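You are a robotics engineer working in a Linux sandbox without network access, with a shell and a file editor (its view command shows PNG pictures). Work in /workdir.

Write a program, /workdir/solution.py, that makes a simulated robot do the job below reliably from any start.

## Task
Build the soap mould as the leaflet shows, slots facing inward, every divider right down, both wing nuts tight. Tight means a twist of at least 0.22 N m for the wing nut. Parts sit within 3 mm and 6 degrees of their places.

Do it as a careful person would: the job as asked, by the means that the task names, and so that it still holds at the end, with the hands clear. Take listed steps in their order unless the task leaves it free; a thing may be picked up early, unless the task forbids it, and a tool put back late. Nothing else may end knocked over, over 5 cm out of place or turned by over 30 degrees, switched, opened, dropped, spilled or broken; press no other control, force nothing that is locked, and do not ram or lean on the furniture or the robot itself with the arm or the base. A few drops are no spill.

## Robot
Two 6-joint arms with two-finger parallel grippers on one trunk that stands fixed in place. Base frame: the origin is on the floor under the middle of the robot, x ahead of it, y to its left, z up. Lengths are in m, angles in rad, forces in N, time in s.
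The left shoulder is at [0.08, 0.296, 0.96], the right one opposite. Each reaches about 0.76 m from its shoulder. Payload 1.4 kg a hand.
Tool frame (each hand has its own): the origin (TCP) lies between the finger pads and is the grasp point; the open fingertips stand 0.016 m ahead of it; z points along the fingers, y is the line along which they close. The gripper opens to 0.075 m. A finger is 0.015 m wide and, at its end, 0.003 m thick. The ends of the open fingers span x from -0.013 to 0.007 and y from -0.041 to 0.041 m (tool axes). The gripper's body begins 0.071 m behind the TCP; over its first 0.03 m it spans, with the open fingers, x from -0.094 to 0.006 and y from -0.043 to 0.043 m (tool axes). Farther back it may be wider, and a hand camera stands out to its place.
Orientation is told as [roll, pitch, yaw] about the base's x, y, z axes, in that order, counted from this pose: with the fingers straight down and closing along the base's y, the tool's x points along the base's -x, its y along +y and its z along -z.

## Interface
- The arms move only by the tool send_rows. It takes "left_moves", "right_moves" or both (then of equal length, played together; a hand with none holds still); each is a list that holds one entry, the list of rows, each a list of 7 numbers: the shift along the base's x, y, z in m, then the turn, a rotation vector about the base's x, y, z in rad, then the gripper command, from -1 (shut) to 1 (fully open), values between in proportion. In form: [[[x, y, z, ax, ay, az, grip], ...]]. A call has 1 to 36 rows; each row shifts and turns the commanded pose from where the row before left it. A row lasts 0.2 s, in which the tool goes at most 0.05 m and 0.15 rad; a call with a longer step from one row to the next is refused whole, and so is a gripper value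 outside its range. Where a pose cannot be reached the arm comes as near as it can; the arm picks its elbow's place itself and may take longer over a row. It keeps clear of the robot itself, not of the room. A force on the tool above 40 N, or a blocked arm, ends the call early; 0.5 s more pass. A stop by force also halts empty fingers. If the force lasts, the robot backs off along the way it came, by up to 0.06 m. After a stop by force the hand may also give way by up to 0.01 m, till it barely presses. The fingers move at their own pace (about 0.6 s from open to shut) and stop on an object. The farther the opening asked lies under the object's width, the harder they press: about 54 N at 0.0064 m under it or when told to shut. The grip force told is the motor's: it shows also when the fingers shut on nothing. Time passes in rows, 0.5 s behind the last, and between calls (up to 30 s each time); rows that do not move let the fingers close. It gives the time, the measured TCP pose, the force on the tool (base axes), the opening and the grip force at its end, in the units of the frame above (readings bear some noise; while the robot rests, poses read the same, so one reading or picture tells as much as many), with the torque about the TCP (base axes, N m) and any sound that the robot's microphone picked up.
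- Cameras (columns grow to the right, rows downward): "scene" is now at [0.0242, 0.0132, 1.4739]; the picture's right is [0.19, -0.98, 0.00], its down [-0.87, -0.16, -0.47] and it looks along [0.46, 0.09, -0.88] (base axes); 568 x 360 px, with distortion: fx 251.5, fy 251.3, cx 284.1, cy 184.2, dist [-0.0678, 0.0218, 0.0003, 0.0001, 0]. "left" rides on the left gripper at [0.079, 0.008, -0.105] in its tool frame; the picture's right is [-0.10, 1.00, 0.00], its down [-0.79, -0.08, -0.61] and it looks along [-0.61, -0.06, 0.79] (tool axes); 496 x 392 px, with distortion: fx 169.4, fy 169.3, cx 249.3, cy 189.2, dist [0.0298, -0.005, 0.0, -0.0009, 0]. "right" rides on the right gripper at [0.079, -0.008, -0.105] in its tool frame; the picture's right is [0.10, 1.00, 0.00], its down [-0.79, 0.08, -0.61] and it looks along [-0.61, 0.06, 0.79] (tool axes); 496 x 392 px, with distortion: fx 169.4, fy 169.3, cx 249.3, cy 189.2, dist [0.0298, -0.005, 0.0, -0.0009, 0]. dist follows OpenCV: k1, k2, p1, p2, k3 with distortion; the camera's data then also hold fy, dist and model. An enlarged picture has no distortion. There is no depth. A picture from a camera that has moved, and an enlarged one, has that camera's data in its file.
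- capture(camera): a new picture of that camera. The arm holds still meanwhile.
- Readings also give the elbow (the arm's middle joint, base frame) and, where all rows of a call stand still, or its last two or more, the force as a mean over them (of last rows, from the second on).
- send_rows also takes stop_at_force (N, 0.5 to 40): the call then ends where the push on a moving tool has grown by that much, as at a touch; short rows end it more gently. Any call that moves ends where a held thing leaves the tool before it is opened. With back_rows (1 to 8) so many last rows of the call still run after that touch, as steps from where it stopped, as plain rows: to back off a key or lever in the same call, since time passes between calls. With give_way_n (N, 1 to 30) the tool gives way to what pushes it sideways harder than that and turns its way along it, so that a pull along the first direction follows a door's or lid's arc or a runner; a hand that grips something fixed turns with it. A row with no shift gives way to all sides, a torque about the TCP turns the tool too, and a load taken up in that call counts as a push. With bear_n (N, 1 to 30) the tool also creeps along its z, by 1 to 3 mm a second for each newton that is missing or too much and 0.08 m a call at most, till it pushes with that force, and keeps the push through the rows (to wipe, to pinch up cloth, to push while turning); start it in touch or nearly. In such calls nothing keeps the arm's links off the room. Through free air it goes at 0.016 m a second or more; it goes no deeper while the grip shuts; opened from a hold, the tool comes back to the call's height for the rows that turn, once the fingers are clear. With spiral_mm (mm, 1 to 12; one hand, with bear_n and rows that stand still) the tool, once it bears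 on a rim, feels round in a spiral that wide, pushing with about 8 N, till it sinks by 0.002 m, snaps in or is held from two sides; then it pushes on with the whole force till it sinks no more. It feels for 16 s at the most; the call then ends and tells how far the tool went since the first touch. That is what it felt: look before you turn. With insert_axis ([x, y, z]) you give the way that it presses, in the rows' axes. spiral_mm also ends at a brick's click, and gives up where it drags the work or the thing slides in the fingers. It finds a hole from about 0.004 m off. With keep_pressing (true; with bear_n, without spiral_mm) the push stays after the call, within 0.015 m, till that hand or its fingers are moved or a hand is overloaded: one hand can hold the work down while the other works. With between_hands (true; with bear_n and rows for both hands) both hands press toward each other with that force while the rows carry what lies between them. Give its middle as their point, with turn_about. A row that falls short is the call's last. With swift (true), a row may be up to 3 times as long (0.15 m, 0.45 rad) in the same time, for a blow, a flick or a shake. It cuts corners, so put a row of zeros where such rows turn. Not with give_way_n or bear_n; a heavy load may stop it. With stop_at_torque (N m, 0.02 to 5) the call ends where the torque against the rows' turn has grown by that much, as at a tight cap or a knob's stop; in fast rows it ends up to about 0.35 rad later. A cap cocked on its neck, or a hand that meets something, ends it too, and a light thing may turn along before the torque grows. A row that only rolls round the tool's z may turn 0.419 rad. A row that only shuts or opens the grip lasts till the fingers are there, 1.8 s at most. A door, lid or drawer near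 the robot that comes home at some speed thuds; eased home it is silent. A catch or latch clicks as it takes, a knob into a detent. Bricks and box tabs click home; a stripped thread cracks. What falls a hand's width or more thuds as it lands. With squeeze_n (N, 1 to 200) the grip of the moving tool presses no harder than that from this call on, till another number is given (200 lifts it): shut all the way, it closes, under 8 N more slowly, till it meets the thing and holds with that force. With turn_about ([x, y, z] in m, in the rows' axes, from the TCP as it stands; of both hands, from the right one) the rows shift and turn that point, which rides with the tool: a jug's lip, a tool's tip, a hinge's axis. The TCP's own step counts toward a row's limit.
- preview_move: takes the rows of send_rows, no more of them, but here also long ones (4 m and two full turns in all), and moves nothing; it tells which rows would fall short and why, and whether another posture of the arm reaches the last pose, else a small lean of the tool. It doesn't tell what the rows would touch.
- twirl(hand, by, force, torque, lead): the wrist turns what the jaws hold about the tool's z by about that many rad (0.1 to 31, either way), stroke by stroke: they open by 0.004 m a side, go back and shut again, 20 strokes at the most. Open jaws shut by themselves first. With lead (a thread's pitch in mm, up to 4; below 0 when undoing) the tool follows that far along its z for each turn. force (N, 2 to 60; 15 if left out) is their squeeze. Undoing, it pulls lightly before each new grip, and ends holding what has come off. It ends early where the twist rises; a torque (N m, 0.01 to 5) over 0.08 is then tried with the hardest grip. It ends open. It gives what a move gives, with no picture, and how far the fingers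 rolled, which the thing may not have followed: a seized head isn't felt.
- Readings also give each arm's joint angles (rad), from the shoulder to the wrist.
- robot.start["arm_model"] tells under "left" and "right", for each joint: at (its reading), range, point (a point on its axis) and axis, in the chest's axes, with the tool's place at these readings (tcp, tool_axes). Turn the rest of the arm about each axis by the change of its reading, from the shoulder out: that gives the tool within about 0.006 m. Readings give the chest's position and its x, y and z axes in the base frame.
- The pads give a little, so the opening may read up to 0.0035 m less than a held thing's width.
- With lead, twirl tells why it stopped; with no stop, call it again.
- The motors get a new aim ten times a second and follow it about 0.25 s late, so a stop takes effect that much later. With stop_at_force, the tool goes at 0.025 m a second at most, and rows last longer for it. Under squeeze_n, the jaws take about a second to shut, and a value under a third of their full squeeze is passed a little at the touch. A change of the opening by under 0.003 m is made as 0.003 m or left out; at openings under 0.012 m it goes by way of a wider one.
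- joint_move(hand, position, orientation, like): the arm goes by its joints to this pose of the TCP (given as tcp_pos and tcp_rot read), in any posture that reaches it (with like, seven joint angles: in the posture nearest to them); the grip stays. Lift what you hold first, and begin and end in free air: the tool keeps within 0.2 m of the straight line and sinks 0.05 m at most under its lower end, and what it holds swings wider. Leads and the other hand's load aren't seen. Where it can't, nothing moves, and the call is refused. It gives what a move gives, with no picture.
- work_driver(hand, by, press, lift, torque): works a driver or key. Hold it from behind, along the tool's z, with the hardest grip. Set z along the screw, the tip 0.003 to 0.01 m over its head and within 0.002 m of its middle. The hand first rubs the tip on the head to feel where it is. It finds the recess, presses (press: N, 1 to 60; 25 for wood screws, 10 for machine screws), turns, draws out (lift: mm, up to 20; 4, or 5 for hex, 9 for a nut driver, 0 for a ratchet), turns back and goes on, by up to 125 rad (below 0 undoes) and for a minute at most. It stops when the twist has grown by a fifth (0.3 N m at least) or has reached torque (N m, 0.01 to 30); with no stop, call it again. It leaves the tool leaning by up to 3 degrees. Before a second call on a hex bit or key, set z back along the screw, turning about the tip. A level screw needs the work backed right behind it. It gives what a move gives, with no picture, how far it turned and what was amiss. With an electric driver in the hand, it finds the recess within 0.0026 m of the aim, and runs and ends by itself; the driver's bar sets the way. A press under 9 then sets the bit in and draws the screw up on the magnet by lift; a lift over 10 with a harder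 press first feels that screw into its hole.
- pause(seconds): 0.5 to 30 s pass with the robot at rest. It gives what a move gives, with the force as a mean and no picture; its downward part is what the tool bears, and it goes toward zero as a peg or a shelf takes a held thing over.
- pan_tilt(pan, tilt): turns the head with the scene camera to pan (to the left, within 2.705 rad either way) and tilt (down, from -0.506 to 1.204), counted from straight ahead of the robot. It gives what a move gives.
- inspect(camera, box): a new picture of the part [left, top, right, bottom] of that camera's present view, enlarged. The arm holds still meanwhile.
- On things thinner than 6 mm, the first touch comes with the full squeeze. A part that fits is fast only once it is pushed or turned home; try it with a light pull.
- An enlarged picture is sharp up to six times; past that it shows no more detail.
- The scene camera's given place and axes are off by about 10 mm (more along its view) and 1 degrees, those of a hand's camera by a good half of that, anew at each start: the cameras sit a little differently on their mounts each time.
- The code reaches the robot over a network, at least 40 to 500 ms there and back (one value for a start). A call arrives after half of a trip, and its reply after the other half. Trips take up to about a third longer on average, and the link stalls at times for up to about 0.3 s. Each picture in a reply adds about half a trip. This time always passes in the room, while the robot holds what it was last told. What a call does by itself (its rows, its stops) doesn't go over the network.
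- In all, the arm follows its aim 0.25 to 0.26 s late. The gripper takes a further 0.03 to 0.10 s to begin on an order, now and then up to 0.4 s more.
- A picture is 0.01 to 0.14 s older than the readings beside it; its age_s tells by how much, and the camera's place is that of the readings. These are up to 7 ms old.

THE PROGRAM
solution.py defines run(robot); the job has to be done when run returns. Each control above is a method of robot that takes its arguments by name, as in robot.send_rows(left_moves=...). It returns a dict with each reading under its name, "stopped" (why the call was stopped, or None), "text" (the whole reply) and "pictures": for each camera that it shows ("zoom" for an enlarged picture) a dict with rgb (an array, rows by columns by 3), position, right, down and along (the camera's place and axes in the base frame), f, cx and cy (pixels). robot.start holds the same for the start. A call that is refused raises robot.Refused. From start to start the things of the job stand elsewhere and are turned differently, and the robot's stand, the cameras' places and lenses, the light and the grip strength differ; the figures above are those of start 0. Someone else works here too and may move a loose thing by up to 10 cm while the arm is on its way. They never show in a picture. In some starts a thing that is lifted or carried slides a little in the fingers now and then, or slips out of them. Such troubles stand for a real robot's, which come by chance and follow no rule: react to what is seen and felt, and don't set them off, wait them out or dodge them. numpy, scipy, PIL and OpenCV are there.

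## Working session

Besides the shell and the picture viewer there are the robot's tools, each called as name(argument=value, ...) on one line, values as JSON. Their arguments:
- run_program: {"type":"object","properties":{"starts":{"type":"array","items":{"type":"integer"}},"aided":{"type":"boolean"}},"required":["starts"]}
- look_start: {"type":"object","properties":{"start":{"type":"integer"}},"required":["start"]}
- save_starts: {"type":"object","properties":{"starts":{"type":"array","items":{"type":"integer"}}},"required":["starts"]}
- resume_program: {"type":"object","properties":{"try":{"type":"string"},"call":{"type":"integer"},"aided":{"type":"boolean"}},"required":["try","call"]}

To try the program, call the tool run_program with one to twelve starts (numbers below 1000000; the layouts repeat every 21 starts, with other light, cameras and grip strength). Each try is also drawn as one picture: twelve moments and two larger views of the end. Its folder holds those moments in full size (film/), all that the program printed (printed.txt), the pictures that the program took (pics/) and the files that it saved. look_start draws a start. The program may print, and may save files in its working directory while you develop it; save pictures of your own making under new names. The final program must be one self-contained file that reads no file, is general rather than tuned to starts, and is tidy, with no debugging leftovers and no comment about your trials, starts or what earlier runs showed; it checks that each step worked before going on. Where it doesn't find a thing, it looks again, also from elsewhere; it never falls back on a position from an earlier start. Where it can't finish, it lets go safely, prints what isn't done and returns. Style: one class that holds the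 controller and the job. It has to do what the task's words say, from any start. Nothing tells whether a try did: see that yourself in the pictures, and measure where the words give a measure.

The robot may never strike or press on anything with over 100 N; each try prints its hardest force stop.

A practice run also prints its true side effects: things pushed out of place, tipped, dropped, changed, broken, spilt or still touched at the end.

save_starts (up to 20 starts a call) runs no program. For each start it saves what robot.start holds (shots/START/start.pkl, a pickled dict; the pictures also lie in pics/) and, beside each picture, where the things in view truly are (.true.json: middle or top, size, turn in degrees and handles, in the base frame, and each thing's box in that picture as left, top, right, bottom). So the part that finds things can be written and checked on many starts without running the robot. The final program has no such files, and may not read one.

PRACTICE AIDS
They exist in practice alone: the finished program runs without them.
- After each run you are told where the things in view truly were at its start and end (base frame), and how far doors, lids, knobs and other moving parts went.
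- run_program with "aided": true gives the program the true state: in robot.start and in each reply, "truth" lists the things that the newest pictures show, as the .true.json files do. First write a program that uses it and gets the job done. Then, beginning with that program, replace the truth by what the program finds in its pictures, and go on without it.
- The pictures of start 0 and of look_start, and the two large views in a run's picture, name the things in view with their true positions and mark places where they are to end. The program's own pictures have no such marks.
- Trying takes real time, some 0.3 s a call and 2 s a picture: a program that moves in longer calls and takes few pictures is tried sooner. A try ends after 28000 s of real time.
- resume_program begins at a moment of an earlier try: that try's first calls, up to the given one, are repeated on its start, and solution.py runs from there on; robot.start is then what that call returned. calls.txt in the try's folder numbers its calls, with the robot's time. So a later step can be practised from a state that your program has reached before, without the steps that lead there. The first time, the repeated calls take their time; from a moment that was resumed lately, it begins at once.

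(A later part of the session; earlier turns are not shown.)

```bash
cd /workdir && cat src/e_core.py
```

```text
# ------------------------------------------------------------------ the job

SHIVER = np.array([0.5, 1.1, -0.8, 0.7, -0.65, -0.7]) * DEG
FOLDED = np.array([0, -0.2, 0.3, 1.35, 0, 0])
STRETCHED = np.array([0, 0.45, -0.45, 1.35, 0, 0])
CARRY = np.array([0, 0.1, 0.05, 1.35, 0, 0])
WIDE_OPEN = 0.075
RELEASE = 0.01
FEELING = (0, 2 * MM, 0, 3 * MM, 3 * MM, 4 * MM, 0, 5 * MM, 5 * MM)
NUT_OPEN = 0.052
TIGHT = 0.22
THREAD, PITCH = 7 * MM, 1.25 * MM
STARTED = THREAD + 4.5 * MM
BY_THE_WINGS = 5.0
SETBACKS = 20
CLEAR_LEAD = 10
STROKE = np.linspace(np.pi / 2, -np.pi / 2, 13)
SLOPS = np.array(list(product((0, -10, 10, -20, 20, -35, 35, -50, 50), (0, -7, 7, -15, 15, -25, 25, -35, 35))))
TIP_ENDS = np.array([(-4.7 * MM, 0, 16 * MM, 1), (7 * MM, 0, 16 * MM, 1)])
IN_THE_AIR = np.array([level(*values) @ pose(axes=turn([0, slope * DEG, 0])) for slope, *values in
                       product((0, 57), (0.38, 0.44, 0.5), (-0.1, 0, 0.1), (0.92, 0.97), np.arange(12) * 30 * DEG)])
ASIDE = 0.69


class Setback(Exception):
    """A step did not work out."""


class MouldBuilder:
    """Controls both arms and builds the mould."""

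    def __init__(self, robot):
        self.robot = robot
        self.parts = []
        self.reserved = False
        self.failed = []
        self.block_shift = 0.0
        self.arms = [self.make_arm(side) for side in ("left", "right")]
        self.note(robot.start)

    # -------------------------------------------------------------- moving

    def make_arm(self, side):
        start = self.robot.start
        chain = make_chain(start["arm_model"][side], np.array(start["chest position"]))
        tool = self.read_pose(start, side)
        angles = inverse(chain, tool)[0]
        outward = np.sign(chain.points[0, 1]) * np.eye(6)[0]
        view = make_view(start["pictures"][side], TABLE_GREEN)
        return Record(side=side, outward=outward, chain=chain, angles=angles, aim=angles, sag=np.zeros(6),
                      offsets=np.zeros(6), fix=np.eye(4), doubt=STEADY, opening=WIDE_OPEN, load=None, resting=False, astray=False,
                      mount=inv(tool) @ view.stated, lens=Record(f=view.f, centre=view.centre, size=view.size),
                      table=view.table)

    @staticmethod
    def read_pose(reply, side):
        axes = Rotation.from_euler("xyz", reply[side + "_tcp_rot"]).as_matrix() @ FINGERS_DOWN
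        return pose(reply[side + "_tcp_pos"], axes)

    def note(self, reply):
        """Takes in the readings of a reply."""
        self.reply = reply
        for arm in self.arms:
            arm.angles = inverse(arm.chain, self.read_pose(reply, arm.side))[0]
            arm.width = reply[arm.side + "_gripper_width"]
            arm.force, arm.torque = (np.array(reply[arm.side + key]) for key in ("_ft_force", "_torque"))

    @staticmethod
    def posture(arm):
        """The joint angles as they truly are."""
        return arm.angles + arm.offsets

    def tool(self, arm):
        return arm.fix @ forward(arm.chain, self.posture(arm))

    @staticmethod
    def solve(arm, tools):
        return inverse(arm.chain, inv(arm.fix) @ tools)

    def send(self, arm, aims, **options):
        """Sends one row for each commanded posture. Returns why the robot stopped early, if it did."""
        for first in range(0, len(aims), 36):
            batch = np.vstack([arm.aim, aims[first:first + 36]])
            tools = forward(arm.chain, batch)
            rows = np.c_[gap(tools[:-1], tools[1:]), np.full(len(batch) - 1, 2 * arm.opening / WIDE_OPEN - 1)]
            self.note(self.robot.send_rows(**{arm.side + "_moves": [rows.tolist()]}, **options))
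            arm.resting = False
            stopped = self.reply["stopped"] or ("out of reach" if "out of reach" in self.reply["text"] else None)
            arm.aim, arm.astray = arm.angles if stopped else batch[-1], arm.astray or stopped == "out of reach"
            LAG(self, arm)
            if arm.load and arm.width < arm.grasped - 2 * MM:
                raise Setback(f"the {arm.load.shape.name} slipped out of the jaws")
            if stopped:
                return stopped
        return None

    def glide(self, arm, postures, pace=1.0, shiver=0.0, **options):
        """Moves through true postures. A shiver, which dies away at the end, keeps the joints from sticking."""
        pace = min(pace, 0.6) if shiver else pace
        path = spaced(arm.chain, np.vstack([arm.aim + arm.offsets - arm.sag, postures]), 0.04 * pace, 0.12 * pace)
        if shiver:
            path = np.vstack([path, [path[-1]] * 4])
            left = np.arange(len(path))[::-1]
            path += np.outer((-1) ** left * (left / 4).clip(0, 1), shiver * SHIVER)
        return self.send(arm, path - arm.offsets + arm.sag, **options)

    def slide(self, arm, *goals, **options):
        """Moves the tool along straight lines through the given poses."""
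        tools = [arm.fix @ forward(arm.chain, arm.aim + arm.offsets - arm.sag)]
        for goal in goals:
            start, step = tools[-1], gap(tools[-1], goal)
            count = 1 + int(max(norm(step[:3]) / 0.015, norm(step[3:]) / 0.1))
            tools += [moved(start, *np.split(step * (k + 1) / count, 2)) for k in range(count)]
        return self.glide(arm, self.solve(arm, np.array(tools[1:]))[0], **options)

    def settle(self, arm, goal, within=1.2 * MM, tries=3, pace=0.4):
        """Moves to a pose in free air and corrects until the tool is there; what a joint lacks is its sag."""
        for _ in range(tries):
            self.slide(arm, goal, pace=pace, shiver=1)
            miss = gap(self.tool(arm), goal)
            arm.sag = (arm.sag + 0.5 * (self.solve(arm, goal)[0] - self.posture(arm))).clip(-2 * DEG, 2 * DEG)
            if norm(miss[:3]) < within and norm(miss[3:]) < within / 0.15:
                break

    def grip(self, arm, opening, **options):
        arm.opening = opening
        self.send(arm, arm.aim[None], **options)

    def other(self, arm):
        return self.arms[arm is self.arms[0]]

    @staticmethod
    def hand(tool, opening, load=None):
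        """The shapes and poses of a hand and its load."""
        return [(jaws(round(opening / MM)), tool), (WRIST, tool)] + ([(load.shape, tool @ load.held)] if load else [])

    def things(self, *left_out):
        """The shapes and poses of what stands on the table."""
        loads = [arm.load for arm in self.arms if arm.load]
        return [(part.shape, part.pose) for part in self.parts if part not in loads and part not in left_out]

    @staticmethod
    def room(members, things, enough=0.03):
        """How far some shapes stay from others, from the table and from the walls, up to a bound."""
        least = enough
        for shape, frame in members:
            corners = apply(frame, shape.corners)
            height = corners[:, 2].min() - TABLE
            least = min(least, height + (0.012 if shape is not WRIST and height > -1 * MM else 0),
                        ASIDE - np.abs(corners[:, 1]).max())
            for thing in things:
                least = clearance(shape, frame, *thing, least) if least > 0 else least
        return least

    def travel(self, arm, goal, alone=True):
        """Moves to a posture, swinging as far up on the way as it takes to keep clear of everything."""
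        other = self.other(arm)
        if alone and not other.load:
            self.rest(other)
        things = self.things() + self.hand(self.tool(other), other.width, other.load)
        start, arm.fix, arm.doubt, arm.sag = self.posture(arm), np.eye(4), STEADY, np.zeros(6)
        bones = skeleton(other.chain, self.posture(other))

        def room_at(posture):
            tool = forward(arm.chain, posture)
            return min(self.room(self.hand(tool, arm.opening, arm.load), things), inverse(arm.chain, tool)[1] + 0.025,
                       elbow_room(skeleton(arm.chain, posture), bones) + 0.025)

        needed, ways = min(0.025, 0.8 * room_at(start), 0.8 * room_at(goal)), []
        for shares in sorted(product((0, 0.15, 0.4, 1), repeat=2), key=sum):
            vias = [end + share * (CARRY - end) * (0, 1, 1, 1, 1, 0) for end, share in zip((start, goal), shares)]
            path = spaced(arm.chain, np.array([start, *vias, goal]), 0.025, 0.15)
            ways.append((min(map(room_at, path)), [*vias, goal]))
            if ways[-1][0] >= needed:
                break
        if stopped := self.glide(arm, max(ways, key=lambda way: way[0])[1], pace=0.7 if arm.load else 1):
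            raise Setback(f"the {arm.side} arm was stopped on its way ({stopped})")

    def rest(self, arm):
        if not arm.resting:
            self.travel(arm, FOLDED + 25 * DEG * arm.outward, alone=False)
            if arm.astray:  # after a row that fell short, only this tells the commanded pose again
                tool = forward(arm.chain, arm.aim)
                orientation = Rotation.from_matrix(tool[:3, :3] @ FINGERS_DOWN).as_euler("xyz")
                self.note(self.robot.joint_move(hand=arm.side, position=tool[:3, 3].tolist(), orientation=orientation.tolist(),
                                                like=list(self.reply[arm.side + "_joint angles"])))
            arm.resting, arm.astray = True, False

    # -------------------------------------------------------------- looking

    def camera(self, arm):
        return self.tool(arm) @ arm.mount

    def picture(self, arm, points=None, rim=12):
        """A view through the hand's camera, enlarged to the given points (camera's frame) if there are any."""
        if points is None:
            picture = self.robot.capture(camera=arm.side)["pictures"][arm.side]
        else:
            size = arm.lens.size
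            pixels = project(arm.lens, points).clip(0, size)
            half = size / 2 * ((np.ptp(pixels, axis=0) + 2 * rim) / size).max().clip(1 / 6, 1)
            middle = ((pixels.min(0) + pixels.max(0)) / 2).clip(half, size - half)
            corners = np.r_[middle - half, middle + half].round().astype(int).tolist()
            picture = self.robot.inspect(camera=arm.side, box=corners)["pictures"]["zoom"]
        view = make_view(picture, arm.table)
        arm.table = 0.85 * arm.table + 0.15 * view.table
        return view

    def vantages(self, arm, point, distance, heading=0.0, slant=0.0):
        """Postures that have a point in the free part of the picture, the nearest to the wishes first.

        The heading is counted from the way in which the arm reaches for the point.
        """
        radial = np.arctan2(*(point - arm.chain.points[0])[1::-1])
        grid = np.meshgrid(np.arange(-9, 10) * 15 * DEG, np.arange(8) * 9 * DEG, (1, 1.25, 1.55, 1.9), (0, -0.5, 0.5))
        turns, slants, ranges, sways = (values.ravel() for values in grid)
        axes = turn(np.outer(radial + turns + sways, UP)) @ turn(np.outer(16 * DEG - slants, (0, 1, 0))) @ FINGERS_DOWN
        sight = np.c_[np.sin(slants) * np.cos(radial + turns), np.sin(slants) * np.sin(radial + turns), -np.cos(slants)]
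        eyes = point - distance * ranges[:, None] * sight
        postures, room = self.solve(arm, pose(eyes - axes @ arm.mount[:3, 3], axes))
        order = np.argsort(np.abs(turns - heading) + np.abs(slants - slant) + 2 * np.log(ranges) + 2 * np.abs(sways))
        return np.vstack([postures[order[room[order] > 0.1]], FOLDED])

    def shoot(self, arm):
        """A wide view with its arm and that arm's joint readings."""
        return Record(arm=arm, angles=arm.angles, view=self.picture(arm))

    def survey(self):
        """Takes shots of the whole table with both hands."""
        shots = []
        for arm in self.arms:
            self.rest(arm)
        for arm in self.arms:
            arm.opening = WIDE_OPEN
            for swing, posture in ((20, STRETCHED), (-15, STRETCHED), (-50, STRETCHED),
                                   (-60, FOLDED), (-20, FOLDED), (25, FOLDED)):
                self.glide(arm, posture + swing * DEG * arm.outward)
                shots.append(self.shoot(arm))
        return shots

    @staticmethod
    def camera_of(shot):
        return forward(shot.arm.chain, shot.angles + shot.arm.offsets) @ shot.arm.mount

    def sight_fingers(self, arm):
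        """Measures where the camera sits on the hand. Returns that pose and the share of the fingers found."""
        fingers = Record(shape=jaws(round(arm.width / MM)), pose=inv(arm.mount), held=True,
                         slack=np.repeat([0.01, 0.007], 3))
        view = self.picture(arm, apply(fingers.pose, box(0, 0, -0.05, 0.05, -0.03, 0.03)))
        fit([view], np.eye(4), ROUGH, [fingers], reaches=(50, 35, 20, 12, 8, 6, 5))
        return inv(fingers.pose), fingers.match

    def calibrate(self, shots):
        """Finds the joints' offsets and the cameras' mounts from several views of the fingers and of the base."""
        found = [(body.match * body.support, self.camera_of(shot) @ body.pose) for shot in shots
                 if (body := spot_base(shot.view, self.camera_of(shot)))]
        if not found:
            raise Setback("the base is not in sight")
        rough = max(found, key=lambda entry: entry[0])[1]
        sightings = []
        for arm in self.arms:
            mounts = []
            for aside, distance, slant in ((0, 0.36, 40), (50, 0.3, 0), (25, 0.36, 0), (0, 0.3, 0),
                                           (-25, 0.3, 40), (-50, 0.3, 0)):
                self.glide(arm, self.vantages(arm, rough[:3, 3], distance, aside * DEG, slant * DEG)[0], shiver=1)
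                if sum(match > 0.85 for _, match in mounts) < 2:
                    mounts.append(self.sight_fingers(arm))
                shots.append(self.shoot(arm))
                body = spot_base(shots[-1].view, self.camera(arm))
                if body:
                    close = self.picture(arm, apply(body.pose, BASE.at))
                    fit([close], np.eye(4), ROUGH, [body], reaches=(24, 16, 10, 6, 4, 3, 2, 2))
                if body and body.match > 0.8:
                    if np.dot((self.camera(arm) @ body.pose)[:3, 0], rough[:3, 0]) < 0:
                        body.pose = body.pose @ level(0, 0, 0, np.pi)
                    sightings.append(Record(arm=arm, angles=arm.angles, base=body.pose))
            best = max(match for _, match in mounts)
            changes = [gap(arm.mount, mount) for mount, match in mounts if match > 0.8 * best]
            arm.mount = moved(arm.mount, *np.split(np.median(changes, 0), 2))
            self.rest(arm)
        mounts = [arm.mount for arm in self.arms]

        def misfit(values):
            for arm, mount, (offsets, change) in zip(self.arms, mounts, values[3:].reshape(2, 2, 6)):
                arm.offsets, arm.mount = offsets, pose(change[:3], turn(change[3:])) @ mount
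            base = level(*values[:2], TABLE, values[2])
            gaps = [gap(self.camera_of(s), base @ inv(s.base)) / np.repeat([1.2 * MM, 0.2 * DEG], 3) for s in sightings]
            return np.r_[np.ravel(gaps), values[3:] / np.tile(np.repeat([2 * DEG, 0.6 * MM, 0.3 * DEG], (6, 3, 3)), 2)]

        result = least_squares(misfit, np.r_[rough[:2, 3], yaw_of(rough), np.zeros(24)], loss="soft_l1")
        misfit(result.x)
        DEBUG('cal', len(sightings), result.x[:2] * 1e3, result.x[2] / DEG, result.fun[:-24].reshape(-1, 6).std(0),
              result.x[3:].reshape(2, 12) * np.repeat([57.3, 1e3, 57.3], (6, 3, 3)))
        for arm in self.arms:
            arm.chain.limits = arm.chain.limits + arm.offsets[:, None]
        return level(*result.x[:2], TABLE, result.x[2])
```

```bash
cd /workdir && cat src/f_find.py src/g_plan.py
```

```text
    def add_part(self, shape, frame=np.eye(4), on=None):
        """on is the part that carries this one; guesses are the poses it may have until it has been examined.

        Its haunt is the carrier and the place there that it last came out of or was about to go into.
        """
        part = Record(number=len(self.parts), shape=shape, pose=frame, on=on, held=None, guesses=[], haunt=None, done=False)
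        self.parts.append(part)
        return part

    def group(self, part):
        """The part that stands on the table under this one, or itself, followed by all that it carries."""
        root = part.on or part
        return [root] + [other for other in self.parts if other.on is root]

    def take_stock(self):
        """Calibrates the arms and finds everything on the table."""
        shots = self.survey()
        base = self.calibrate(shots)
        self.top, leaflet = map_table([(shot.view, self.camera_of(shot)) for shot in shots])
        self.ground = self.top & footprint(box(0, 0.8, -ASIDE, ASIDE, 0, 0))
        self.ground &= ~footprint(apply(leaflet, box(-0.21, 0.21, -0.095, 0.4, 0, 0)))
        edge = self.top[:, CELLS[0] // 4:-CELLS[0] // 4].argmax(0) * CELL + CORNER[0]
        slope, middle = np.polyfit((np.arange(len(edge)) - len(edge) / 2) * CELL, edge, 1)
        self.floor = (FLOOR, level(middle, 0, TABLE, -slope))
        DEBUG('edge', middle, slope)
        known = [self.add_part(LEAFLET, leaflet), self.add_part(BASE, base)]
        self.base, self.block = known[1], self.add_part(BLOCK)
        for shape, frame in RACK:
            self.add_part(shape, frame, self.block)
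        for shape in (SIDE, SIDE, BAR, BAR, END, END, NUT, NUT):
            self.add_part(shape)
        self.search_table(shots, known)

    def search_table(self, shots, known):
        """Finds all but the known parts, each from the shots and then from close by."""
        for part in self.parts:
            if part not in known and not part.on:
                if not (self.in_haunt(part) or self.track_down(part, shots, known) or part is self.block):
                    raise Setback(f"a {part.shape.name} is nowhere to be seen")
                known = known + self.group(part)

    def in_haunt(self, part):
        """Whether a part that was lost has dropped into its haunt."""
        if part.haunt:
            (part.on, place), part.haunt, before = part.haunt, None, part.pose
            part.pose, part.guesses = part.on.pose @ place, []
            if not any(self.look(self.go_and_see(part, aside), part) for aside in (0, 50 * DEG)):
                part.on, part.pose = None, before
        return part.on

    def track_down(self, part, shots, known):
        """Searches the table for a part, with more shots from other places each time that it is not found."""
        taken = np.any([footprint(apply(thing.pose, thing.shape.corners)) for thing in known], 0)
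        free, misses = self.ground & ~cv2.dilate(taken.astype(np.uint8), disc(16 * MM)).astype(bool), 0
        for x in (None, None, 0.4, 0.62, 0.5):
            if x == 0.4:
                shots[:] = self.survey()
            for arm, y in product(self.arms if x else [], (0.45, 0.25, 0.05)):
                self.travel(arm, self.vantages(arm, np.array([x, y * arm.outward[0], TABLE]), 0.32)[0])
                shots.append(self.shoot(arm))
            shares = carve([(shot.view, self.camera_of(shot)) for shot in shots], known, self.top)
            if locate(shares, self.group(part), free & (misses < 2)):
                middle = apply(part.pose, part.shape.middle)
                if self.examine(part) and not taken[cells_of(apply(part.pose, part.shape.middle))]:
                    return True
                misses = misses + footprint(middle[None], 0.03)
                shots += [self.shoot(arm) for arm in self.arms if not arm.resting]
        return False

    def body(self, part):
        slack = IN_RACK if part.on is self.block else PLAY if part.on else FIXED if part.held is None else SLIPPED
        if part.shape is NUT:
            slack = ON_THREAD if part.on else FIXED if part.pose[2, 2] > 0.7 else ROCKING
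        return Record(shape=part.shape, pose=part.pose, held=False, slack=slack)

    def match(self, arm, views, group, doubt, reaches):
        """Fits a group of parts, which may have shifted on the table, and the hand's load to some views."""
        camera, centre = self.camera(arm), apply(group[0].pose, group[0].shape.middle)
        shifts = np.c_[np.eye(6)[:, :2] * doubt[0], np.r_[np.cross(UP, camera[:3, 3] - centre), UP] * doubt[1]]
        bodies = [self.body(part) for part in group]
        if arm.load:
            bodies.append(Record(shape=arm.load.shape, pose=inv(arm.mount) @ arm.load.held, held=True, slack=IN_HAND))
        near = [thing for thing in self.things(*(self.parts[part.number] for part in group))
                if norm(thing[1][:3, 3] - centre) < 0.25]
        hands = [self.hand(self.tool(each), each.width)[0] for each in self.arms]
        covers = [(shape, inv(camera) @ frame) for shape, frame in near + hands + [self.floor]]
        result = fit(views, camera, arm.doubt + shifts @ shifts.T, bodies, covers, reaches)
        change = camera @ inv(result.camera)
        result.shift = about(centre, UP * turn_of(change), (apply(change, centre) - centre) * (1, 1, 0))
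        result.fix, result.bodies = result.shift @ inv(change), bodies
        result.view, result.covers = views[-1], covers
        return result

    def accept(self, arm, group, result):
        """Takes a match for true: what is level in it goes to the parts, the rest corrects the arm."""
        for part, body in zip(group, result.bodies):
            part.pose = result.shift @ body.pose
        arm.fix = result.fix @ arm.fix
        if arm.load:
            arm.load.held = arm.mount @ result.bodies[-1].pose

    def look(self, arm, part, *spots, doubt=(4 * MM, 1.5 * DEG)):
        """Measures a part that is about where it was, with its group and the load. Says whether it was there.

        Each of the spots, which are sets of points, gets an enlarged picture.
        """
        group, views = self.group(part), []
        for points in spots or [apply(part.pose, part.shape.at)]:
            points = apply(inv(self.camera(arm)), points)
            spread = doubt[0] / np.median(norm(points, axis=1))
            views.append(self.picture(arm, points, 6 + 2 * spread * arm.lens.f))
        result = self.match(arm, views, group, doubt, narrowing(2.5 * spread * views[-1].f))
        REPORT(self, arm, 'look', part, result)
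        own = [body for body, member in zip(result.bodies, group) if part in (member, member.on)]
        if not (made_out(own) or made_out(result.bodies[:len(group)]) and own[0].support > 0.45 * own[0].edges):
            return None
        self.accept(arm, group, result)
        return result

    def nearer_arm(self, part):
        """The arm that is nearer to a part, and the level way from its shoulder to the part's middle."""
        ways = [(apply(part.pose, part.shape.middle) - arm.chain.points[0]) * (1, 1, 0) for arm in self.arms]
        return min(zip(self.arms, ways), key=lambda entry: norm(entry[1]))

    def go_and_see(self, part, aside):
        """Brings the nearer hand's camera over a part, facing it if it is a plate. Returns that arm."""
        arm, way = self.nearer_arm(part)
        arm.fix, arm.opening = np.eye(4), WIDE_OPEN
        if part.shape in PLATES:
            aside += wrap(yaw_of(part.pose) + np.pi / 2 - np.arctan2(way[1], way[0]), np.pi).clip(-1, 1)
        point = apply(part.pose, part.shape.middle)
        for posture in self.vantages(arm, point, 0.2 + 0.3 * part.shape.high[0], aside, 25 * DEG):
            tool = forward(arm.chain, posture)
            if tool[2, 3] > TABLE + 0.09 and self.room(self.hand(tool, WIDE_OPEN), self.things()) >= 0.03:
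                self.travel(arm, posture)
                return arm
        raise Setback(f"there is no place to look at the {part.shape.name} from")

    def choose(self, arm, part, guesses, margin):
        """Takes a picture, and accepts the guess at a part's pose that fits it best when moved by up to a margin.

        Returns the scores and poses of all, the best first, or none if the part is not there.
        """
        group = self.group(part)
        layout = [inv(part.pose) @ member.pose for member in group]
        points = np.vstack([apply(inv(self.camera(arm)) @ guess @ place, member.shape.at)
                            for guess in guesses for member, place in zip(group, layout)])
        spread = margin / np.median(norm(points, axis=1))
        view, results = self.picture(arm, points, 6 + spread * arm.lens.f), []
        for guess in guesses:
            trial = [Record(**vars(member) | dict(pose=guess @ place)) for member, place in zip(group, layout)]
            results.append(self.match(arm, [view], trial, (margin / 2, 8 * margin), narrowing(spread * view.f)))
        results.sort(key=lambda result: -result.tally[4])
        DEBUG('  scores', np.array([result.tally[4] for result in results[:8]]).round())
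        REPORT(self, arm, 'choose', part, results[0])
        if not made_out(results[0].bodies):
            return []
        self.accept(arm, group, results[0])
        return [(result.tally[4], result.shift @ result.bodies[0].pose) for result in results]

    def examine(self, part):
        """Settles from close by how a part lies, out of its guesses and their look-alikes. Says whether it is there.

        A slotted wall is looked at until it is clear which way its slots face.
        """
        shape, verdicts = part.shape, []
        for aside in (0, 45 * DEG, -45 * DEG):
            arm = self.go_and_see(part, aside)
            ranking = self.choose(arm, part, look_alikes(shape, part.guesses or [part.pose], shape.yaws), 0.02)
            best = [frame for _, frame in ranking[:2]]
            if best and (ranking := self.choose(arm, part, look_alikes(shape, best, shape.yaws[:2], shape.slides), 0.007)):
                rivals = [score for score, frame in ranking if shape in (SIDE, END) and frame[:3, 1] @ part.pose[:3, 1] < 0.5
                          or shape is SIDE and frame[:3, 2] @ part.pose[:3, 2] < 0.5]
                verdicts.append((ranking[0][0] - max(rivals, default=-np.inf), part.pose))
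                DEBUG('  lead', verdicts[-1][0])
                if verdicts[-1][0] > CLEAR_LEAD:
                    break
        if verdicts:
            part.pose, part.guesses = max(verdicts, key=lambda verdict: verdict[0])[1], []
        return bool(verdicts)

    def make_sure(self, part):
        """Examines a part, or what carries it, if that is only guessed at."""
        root = self.group(part)[0]
        if root.guesses and not self.examine(root):
            raise Setback(f"the {root.shape.name} is not where it seemed to be")

    # -------------------------------------------------------------- planning

    @staticmethod
    def effort(arm, tools, lift=0.06):
        """How awkward it is to come down on each tool pose; infinite out of reach, or flat over the table."""
        room = np.minimum(inverse(arm.chain, tools)[1], inverse(arm.chain, raised(tools, lift))[1])
        possible = (room > 0.04) & ((tools[..., 2, 2] < -0.42) | (tools[..., 2, 3] > TABLE + 0.12))
        return np.where(possible, 0.15 / room.clip(0.04, 0.5) + 3 * (1 + tools[..., 2, 2]), np.inf)

    def cheapest(self, arm, tools, extra, openings, things):
        """In each column of a table of tool poses the best one that is in reach and free: its cost and its row."""
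        table = self.effort(arm, tools) + extra
        openings = np.broadcast_to(openings, table.shape)
        costs, rows = np.full(table.shape[1], np.inf), np.zeros(table.shape[1], int)
        for column in np.argsort(table.min(0)):
            for row in np.argsort(table[:, column])[:4]:
                if table[row, column] < min(costs[column], costs.min() + 8):
                    room = self.room(self.hand(tools[row, column], openings[row, column]), things, 0.015)
                    cost = table[row, column] + 6 * (1 - room / 0.015) ** 2
                    if room > 1.2 * MM and cost < costs[column]:
                        costs[column], rows[column] = cost, row
        return costs, rows

    @staticmethod
    def lies_low(part):
        return apply(part.pose, part.shape.corners)[:, 2].max() < TABLE + 0.028

    def ways_in(self, part, grasps):
        """The tool poses from which the jaws shut to the grasps, a column for each, with their costs and openings.

        In all rows but the first the jaws are turned and rolled against the part, which follows them as they shut.
        """
        if part.shape in (NUT, BASE) or part.held is not None:
            most = (0, 0)
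        else:
            most = (10, 7) if part.on else (20, 0) if self.lies_low(part) else (50, 35)
        slops, length = SLOPS[(np.abs(SLOPS) <= most).all(1)], part.pose[:3, 0]
        spins = [turn_of(turn(UP * yaw) @ turn(length * roll)) for yaw, roll in slops * DEG]
        if part.shape is NUT:  # the jaws stay level on a nut that has rolled
            spins = [np.cross(length, unit(length * (1, 1, 0)))]
        tools = part.pose @ np.array([grasp.tool for grasp in grasps])
        tools = np.array([[about(apply(tool, (0, 0, 0.01)), spin) @ tool for tool in tools] for spin in spins])
        openings = np.add.outer(np.abs(slops).sum(1) * 0.8 * MM, [grasp.opening for grasp in grasps]).clip(0, WIDE_OPEN)
        lowest = (tools[..., 2, :] @ TIP_ENDS.T).min(-1) - np.abs(tools[..., 2, 1]) * (openings / 2 + 3 * MM)
        tools[..., 2, 3] += (TABLE - lowest).clip(0, 4 * MM)
        costs = np.add.outer(np.abs(slops) @ (1 / 15, 1 / 8) + 2 * slops.any(1), [grasp.cost for grasp in grasps])
        for tool in self.failed:
            costs += 4 * (norm((tools - tool)[..., :3, :] * (1, 1, 1, 15), axis=(2, 3)) < 0.45)
        return Record(tools=tools, costs=costs, openings=openings, slops=slops)

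    def spots(self, part, rests):
        """Free places on the table for a part in the given rests, and a cost for each."""
        blocked = ~self.ground | self.reserved
        for shape, frame in self.things(part):
            blocked |= footprint(apply(frame, shape.corners), 0.025 * (shape is BASE))
        space = cv2.distanceTransform((~blocked).astype(np.uint8), cv2.DIST_L2, 5) * CELL
        x, y, yaw = (a.ravel() for a in np.meshgrid(np.arange(0.24, 0.57, 0.03), np.arange(-0.54, 0.55, 0.03),
                                                    np.arange(12) * 30 * DEG))
        places = pose(np.c_[x, y, 0 * x + TABLE], turn(np.outer(yaw, UP)))
        length = part.shape.high[0]
        gaps = np.min([space[cells_of(places[:, :3, 3] + along * places[:, :3, 0])]
                       for along in np.linspace(-length, length, 11)], 0) - np.ptp(apply(rests[0], part.shape.corners)[:, 1]) / 2
        costs = 2 * norm(places[:, :2, 3] - part.pose[:2, 3], axis=1) + 30 * (0.05 - gaps).clip(0) + 3 * np.abs(x - 0.38)
        costs += 20 * (np.min([norm(places[:, :2, 3] - arm.chain.points[0, :2], axis=1) for arm in self.arms], 0) - 0.42).clip(0)
        free = gaps > 0.02
        return np.concatenate([places[free] @ rest for rest in rests]), np.tile(costs[free], len(rests))

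    def beside_holder(self, arm, part, tools):
        """If a part is in a hand: which of an arm's tool poses that rules out, as costs, and the holding hand."""
        other = self.other(arm)
        if not other.load:
            return np.inf if arm.load else 0, []
        holding = part.pose @ inv(part.held)
        bones = skeleton(other.chain, inverse(other.chain, holding)[0])
        rooms = np.array([elbow_room(skeleton(arm.chain, posture), bones) for posture in inverse(arm.chain, tools)[0]])
        return np.where((rooms > 0.01) & (tools[:, 2, 2] < -0.6), 0, np.inf), self.hand(holding, other.width)

    def plan(self, part, goals, extra=0.0):
        """Chooses the arm and the grasp that take a part to one of the goals, or else to a handier place, if any do.

        extra is a cost for each arm, goal and grasp.
        """
        grasps, things = part.shape.grasps, self.things(part)
        tools, ways = np.array([grasp.tool for grasp in grasps]), self.ways_in(part, grasps)
        narrow = [grasp.width + RELEASE for grasp in grasps]
        picks = [self.cheapest(arm, ways.tools, ways.costs + barred, ways.openings, things + holder)
                 for arm in self.arms for barred, holder in [self.beside_holder(arm, part, ways.tools[0])]]

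        def best(frames, puts):
            totals = np.array([pick[0] + put[0] for pick, put in zip(picks, puts)])
            side, column = np.unravel_index(totals.argmin(), totals.shape)
            row, index = picks[side][1][column], puts[side][1][column]
            return Record(cost=totals.min(), arm=self.arms[side], grasp=grasps[column], index=index, goal=frames[index], slop=ways.slops[row],
                          approach=inv(part.pose) @ ways.tools[row, column], opening=ways.openings[row, column],
                          strain=picks[side][0][column], direct=frames is goals)

        if np.min([pick[0] for pick in picks]) == np.inf:
            return None
        table = goals[:, None] @ tools
        puts = [self.cheapest(arm, table, self.effort(arm, table) + [grasp.cost for grasp in grasps] + more, narrow, things)
                for arm, more in zip(self.arms, np.broadcast_to(extra, (2, len(goals), len(grasps))))]
        plan = best(goals, puts); first = plan.cost
        if plan.cost > 3.5 + np.min(extra) and goals is not IN_THE_AIR:
            frames, detours = self.spots(part, NUT.rests[:1] if part.shape is NUT and part.pose[2, 2] < 0.7 else [np.eye(4)])
            table, detours = frames[:, None, None] @ tools, detours + (6 if part.shape in (SPINE, CROSS) else 2)
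            efforts = np.array([self.effort(arm, table[:, 0]) for arm in self.arms])
            bounds = detours + sum((efforts + np.array(legs)[:, :1]).min((0, 2)) for legs in (picks, puts))
            for k in np.argsort(bounds)[:100]:
                if bounds[k] + 0.5 < plan.cost:
                    onward = min(self.cheapest(arm, table[k], put[0], ways.openings[0], things)[0].min()
                                 for arm, put in zip(self.arms, puts))
                    stops = [self.cheapest(arm, table[k], np.where(pick[0] < np.inf, detours[k] + onward, np.inf), narrow, things)
                             for arm, pick in zip(self.arms, picks)]
                    plan = min(plan, best(frames[k:k + 1], stops), key=lambda entry: entry.cost)
        DEBUG('plan', part.shape.name, np.array([first, plan.cost, plan.strain]), plan.arm.side, 'slop', plan.slop, 'tip', plan.grasp.tool[:3, 3] * 1e3,
              'tilt', [round(np.arcsin(-(T @ plan.grasp.tool)[2, 0]) / DEG) for T in (part.pose, plan.goal)], 'to', plan.goal[:3, 3] * 1e3, round(yaw_of(plan.goal) / DEG))
        return plan if plan.cost < np.inf else None
```

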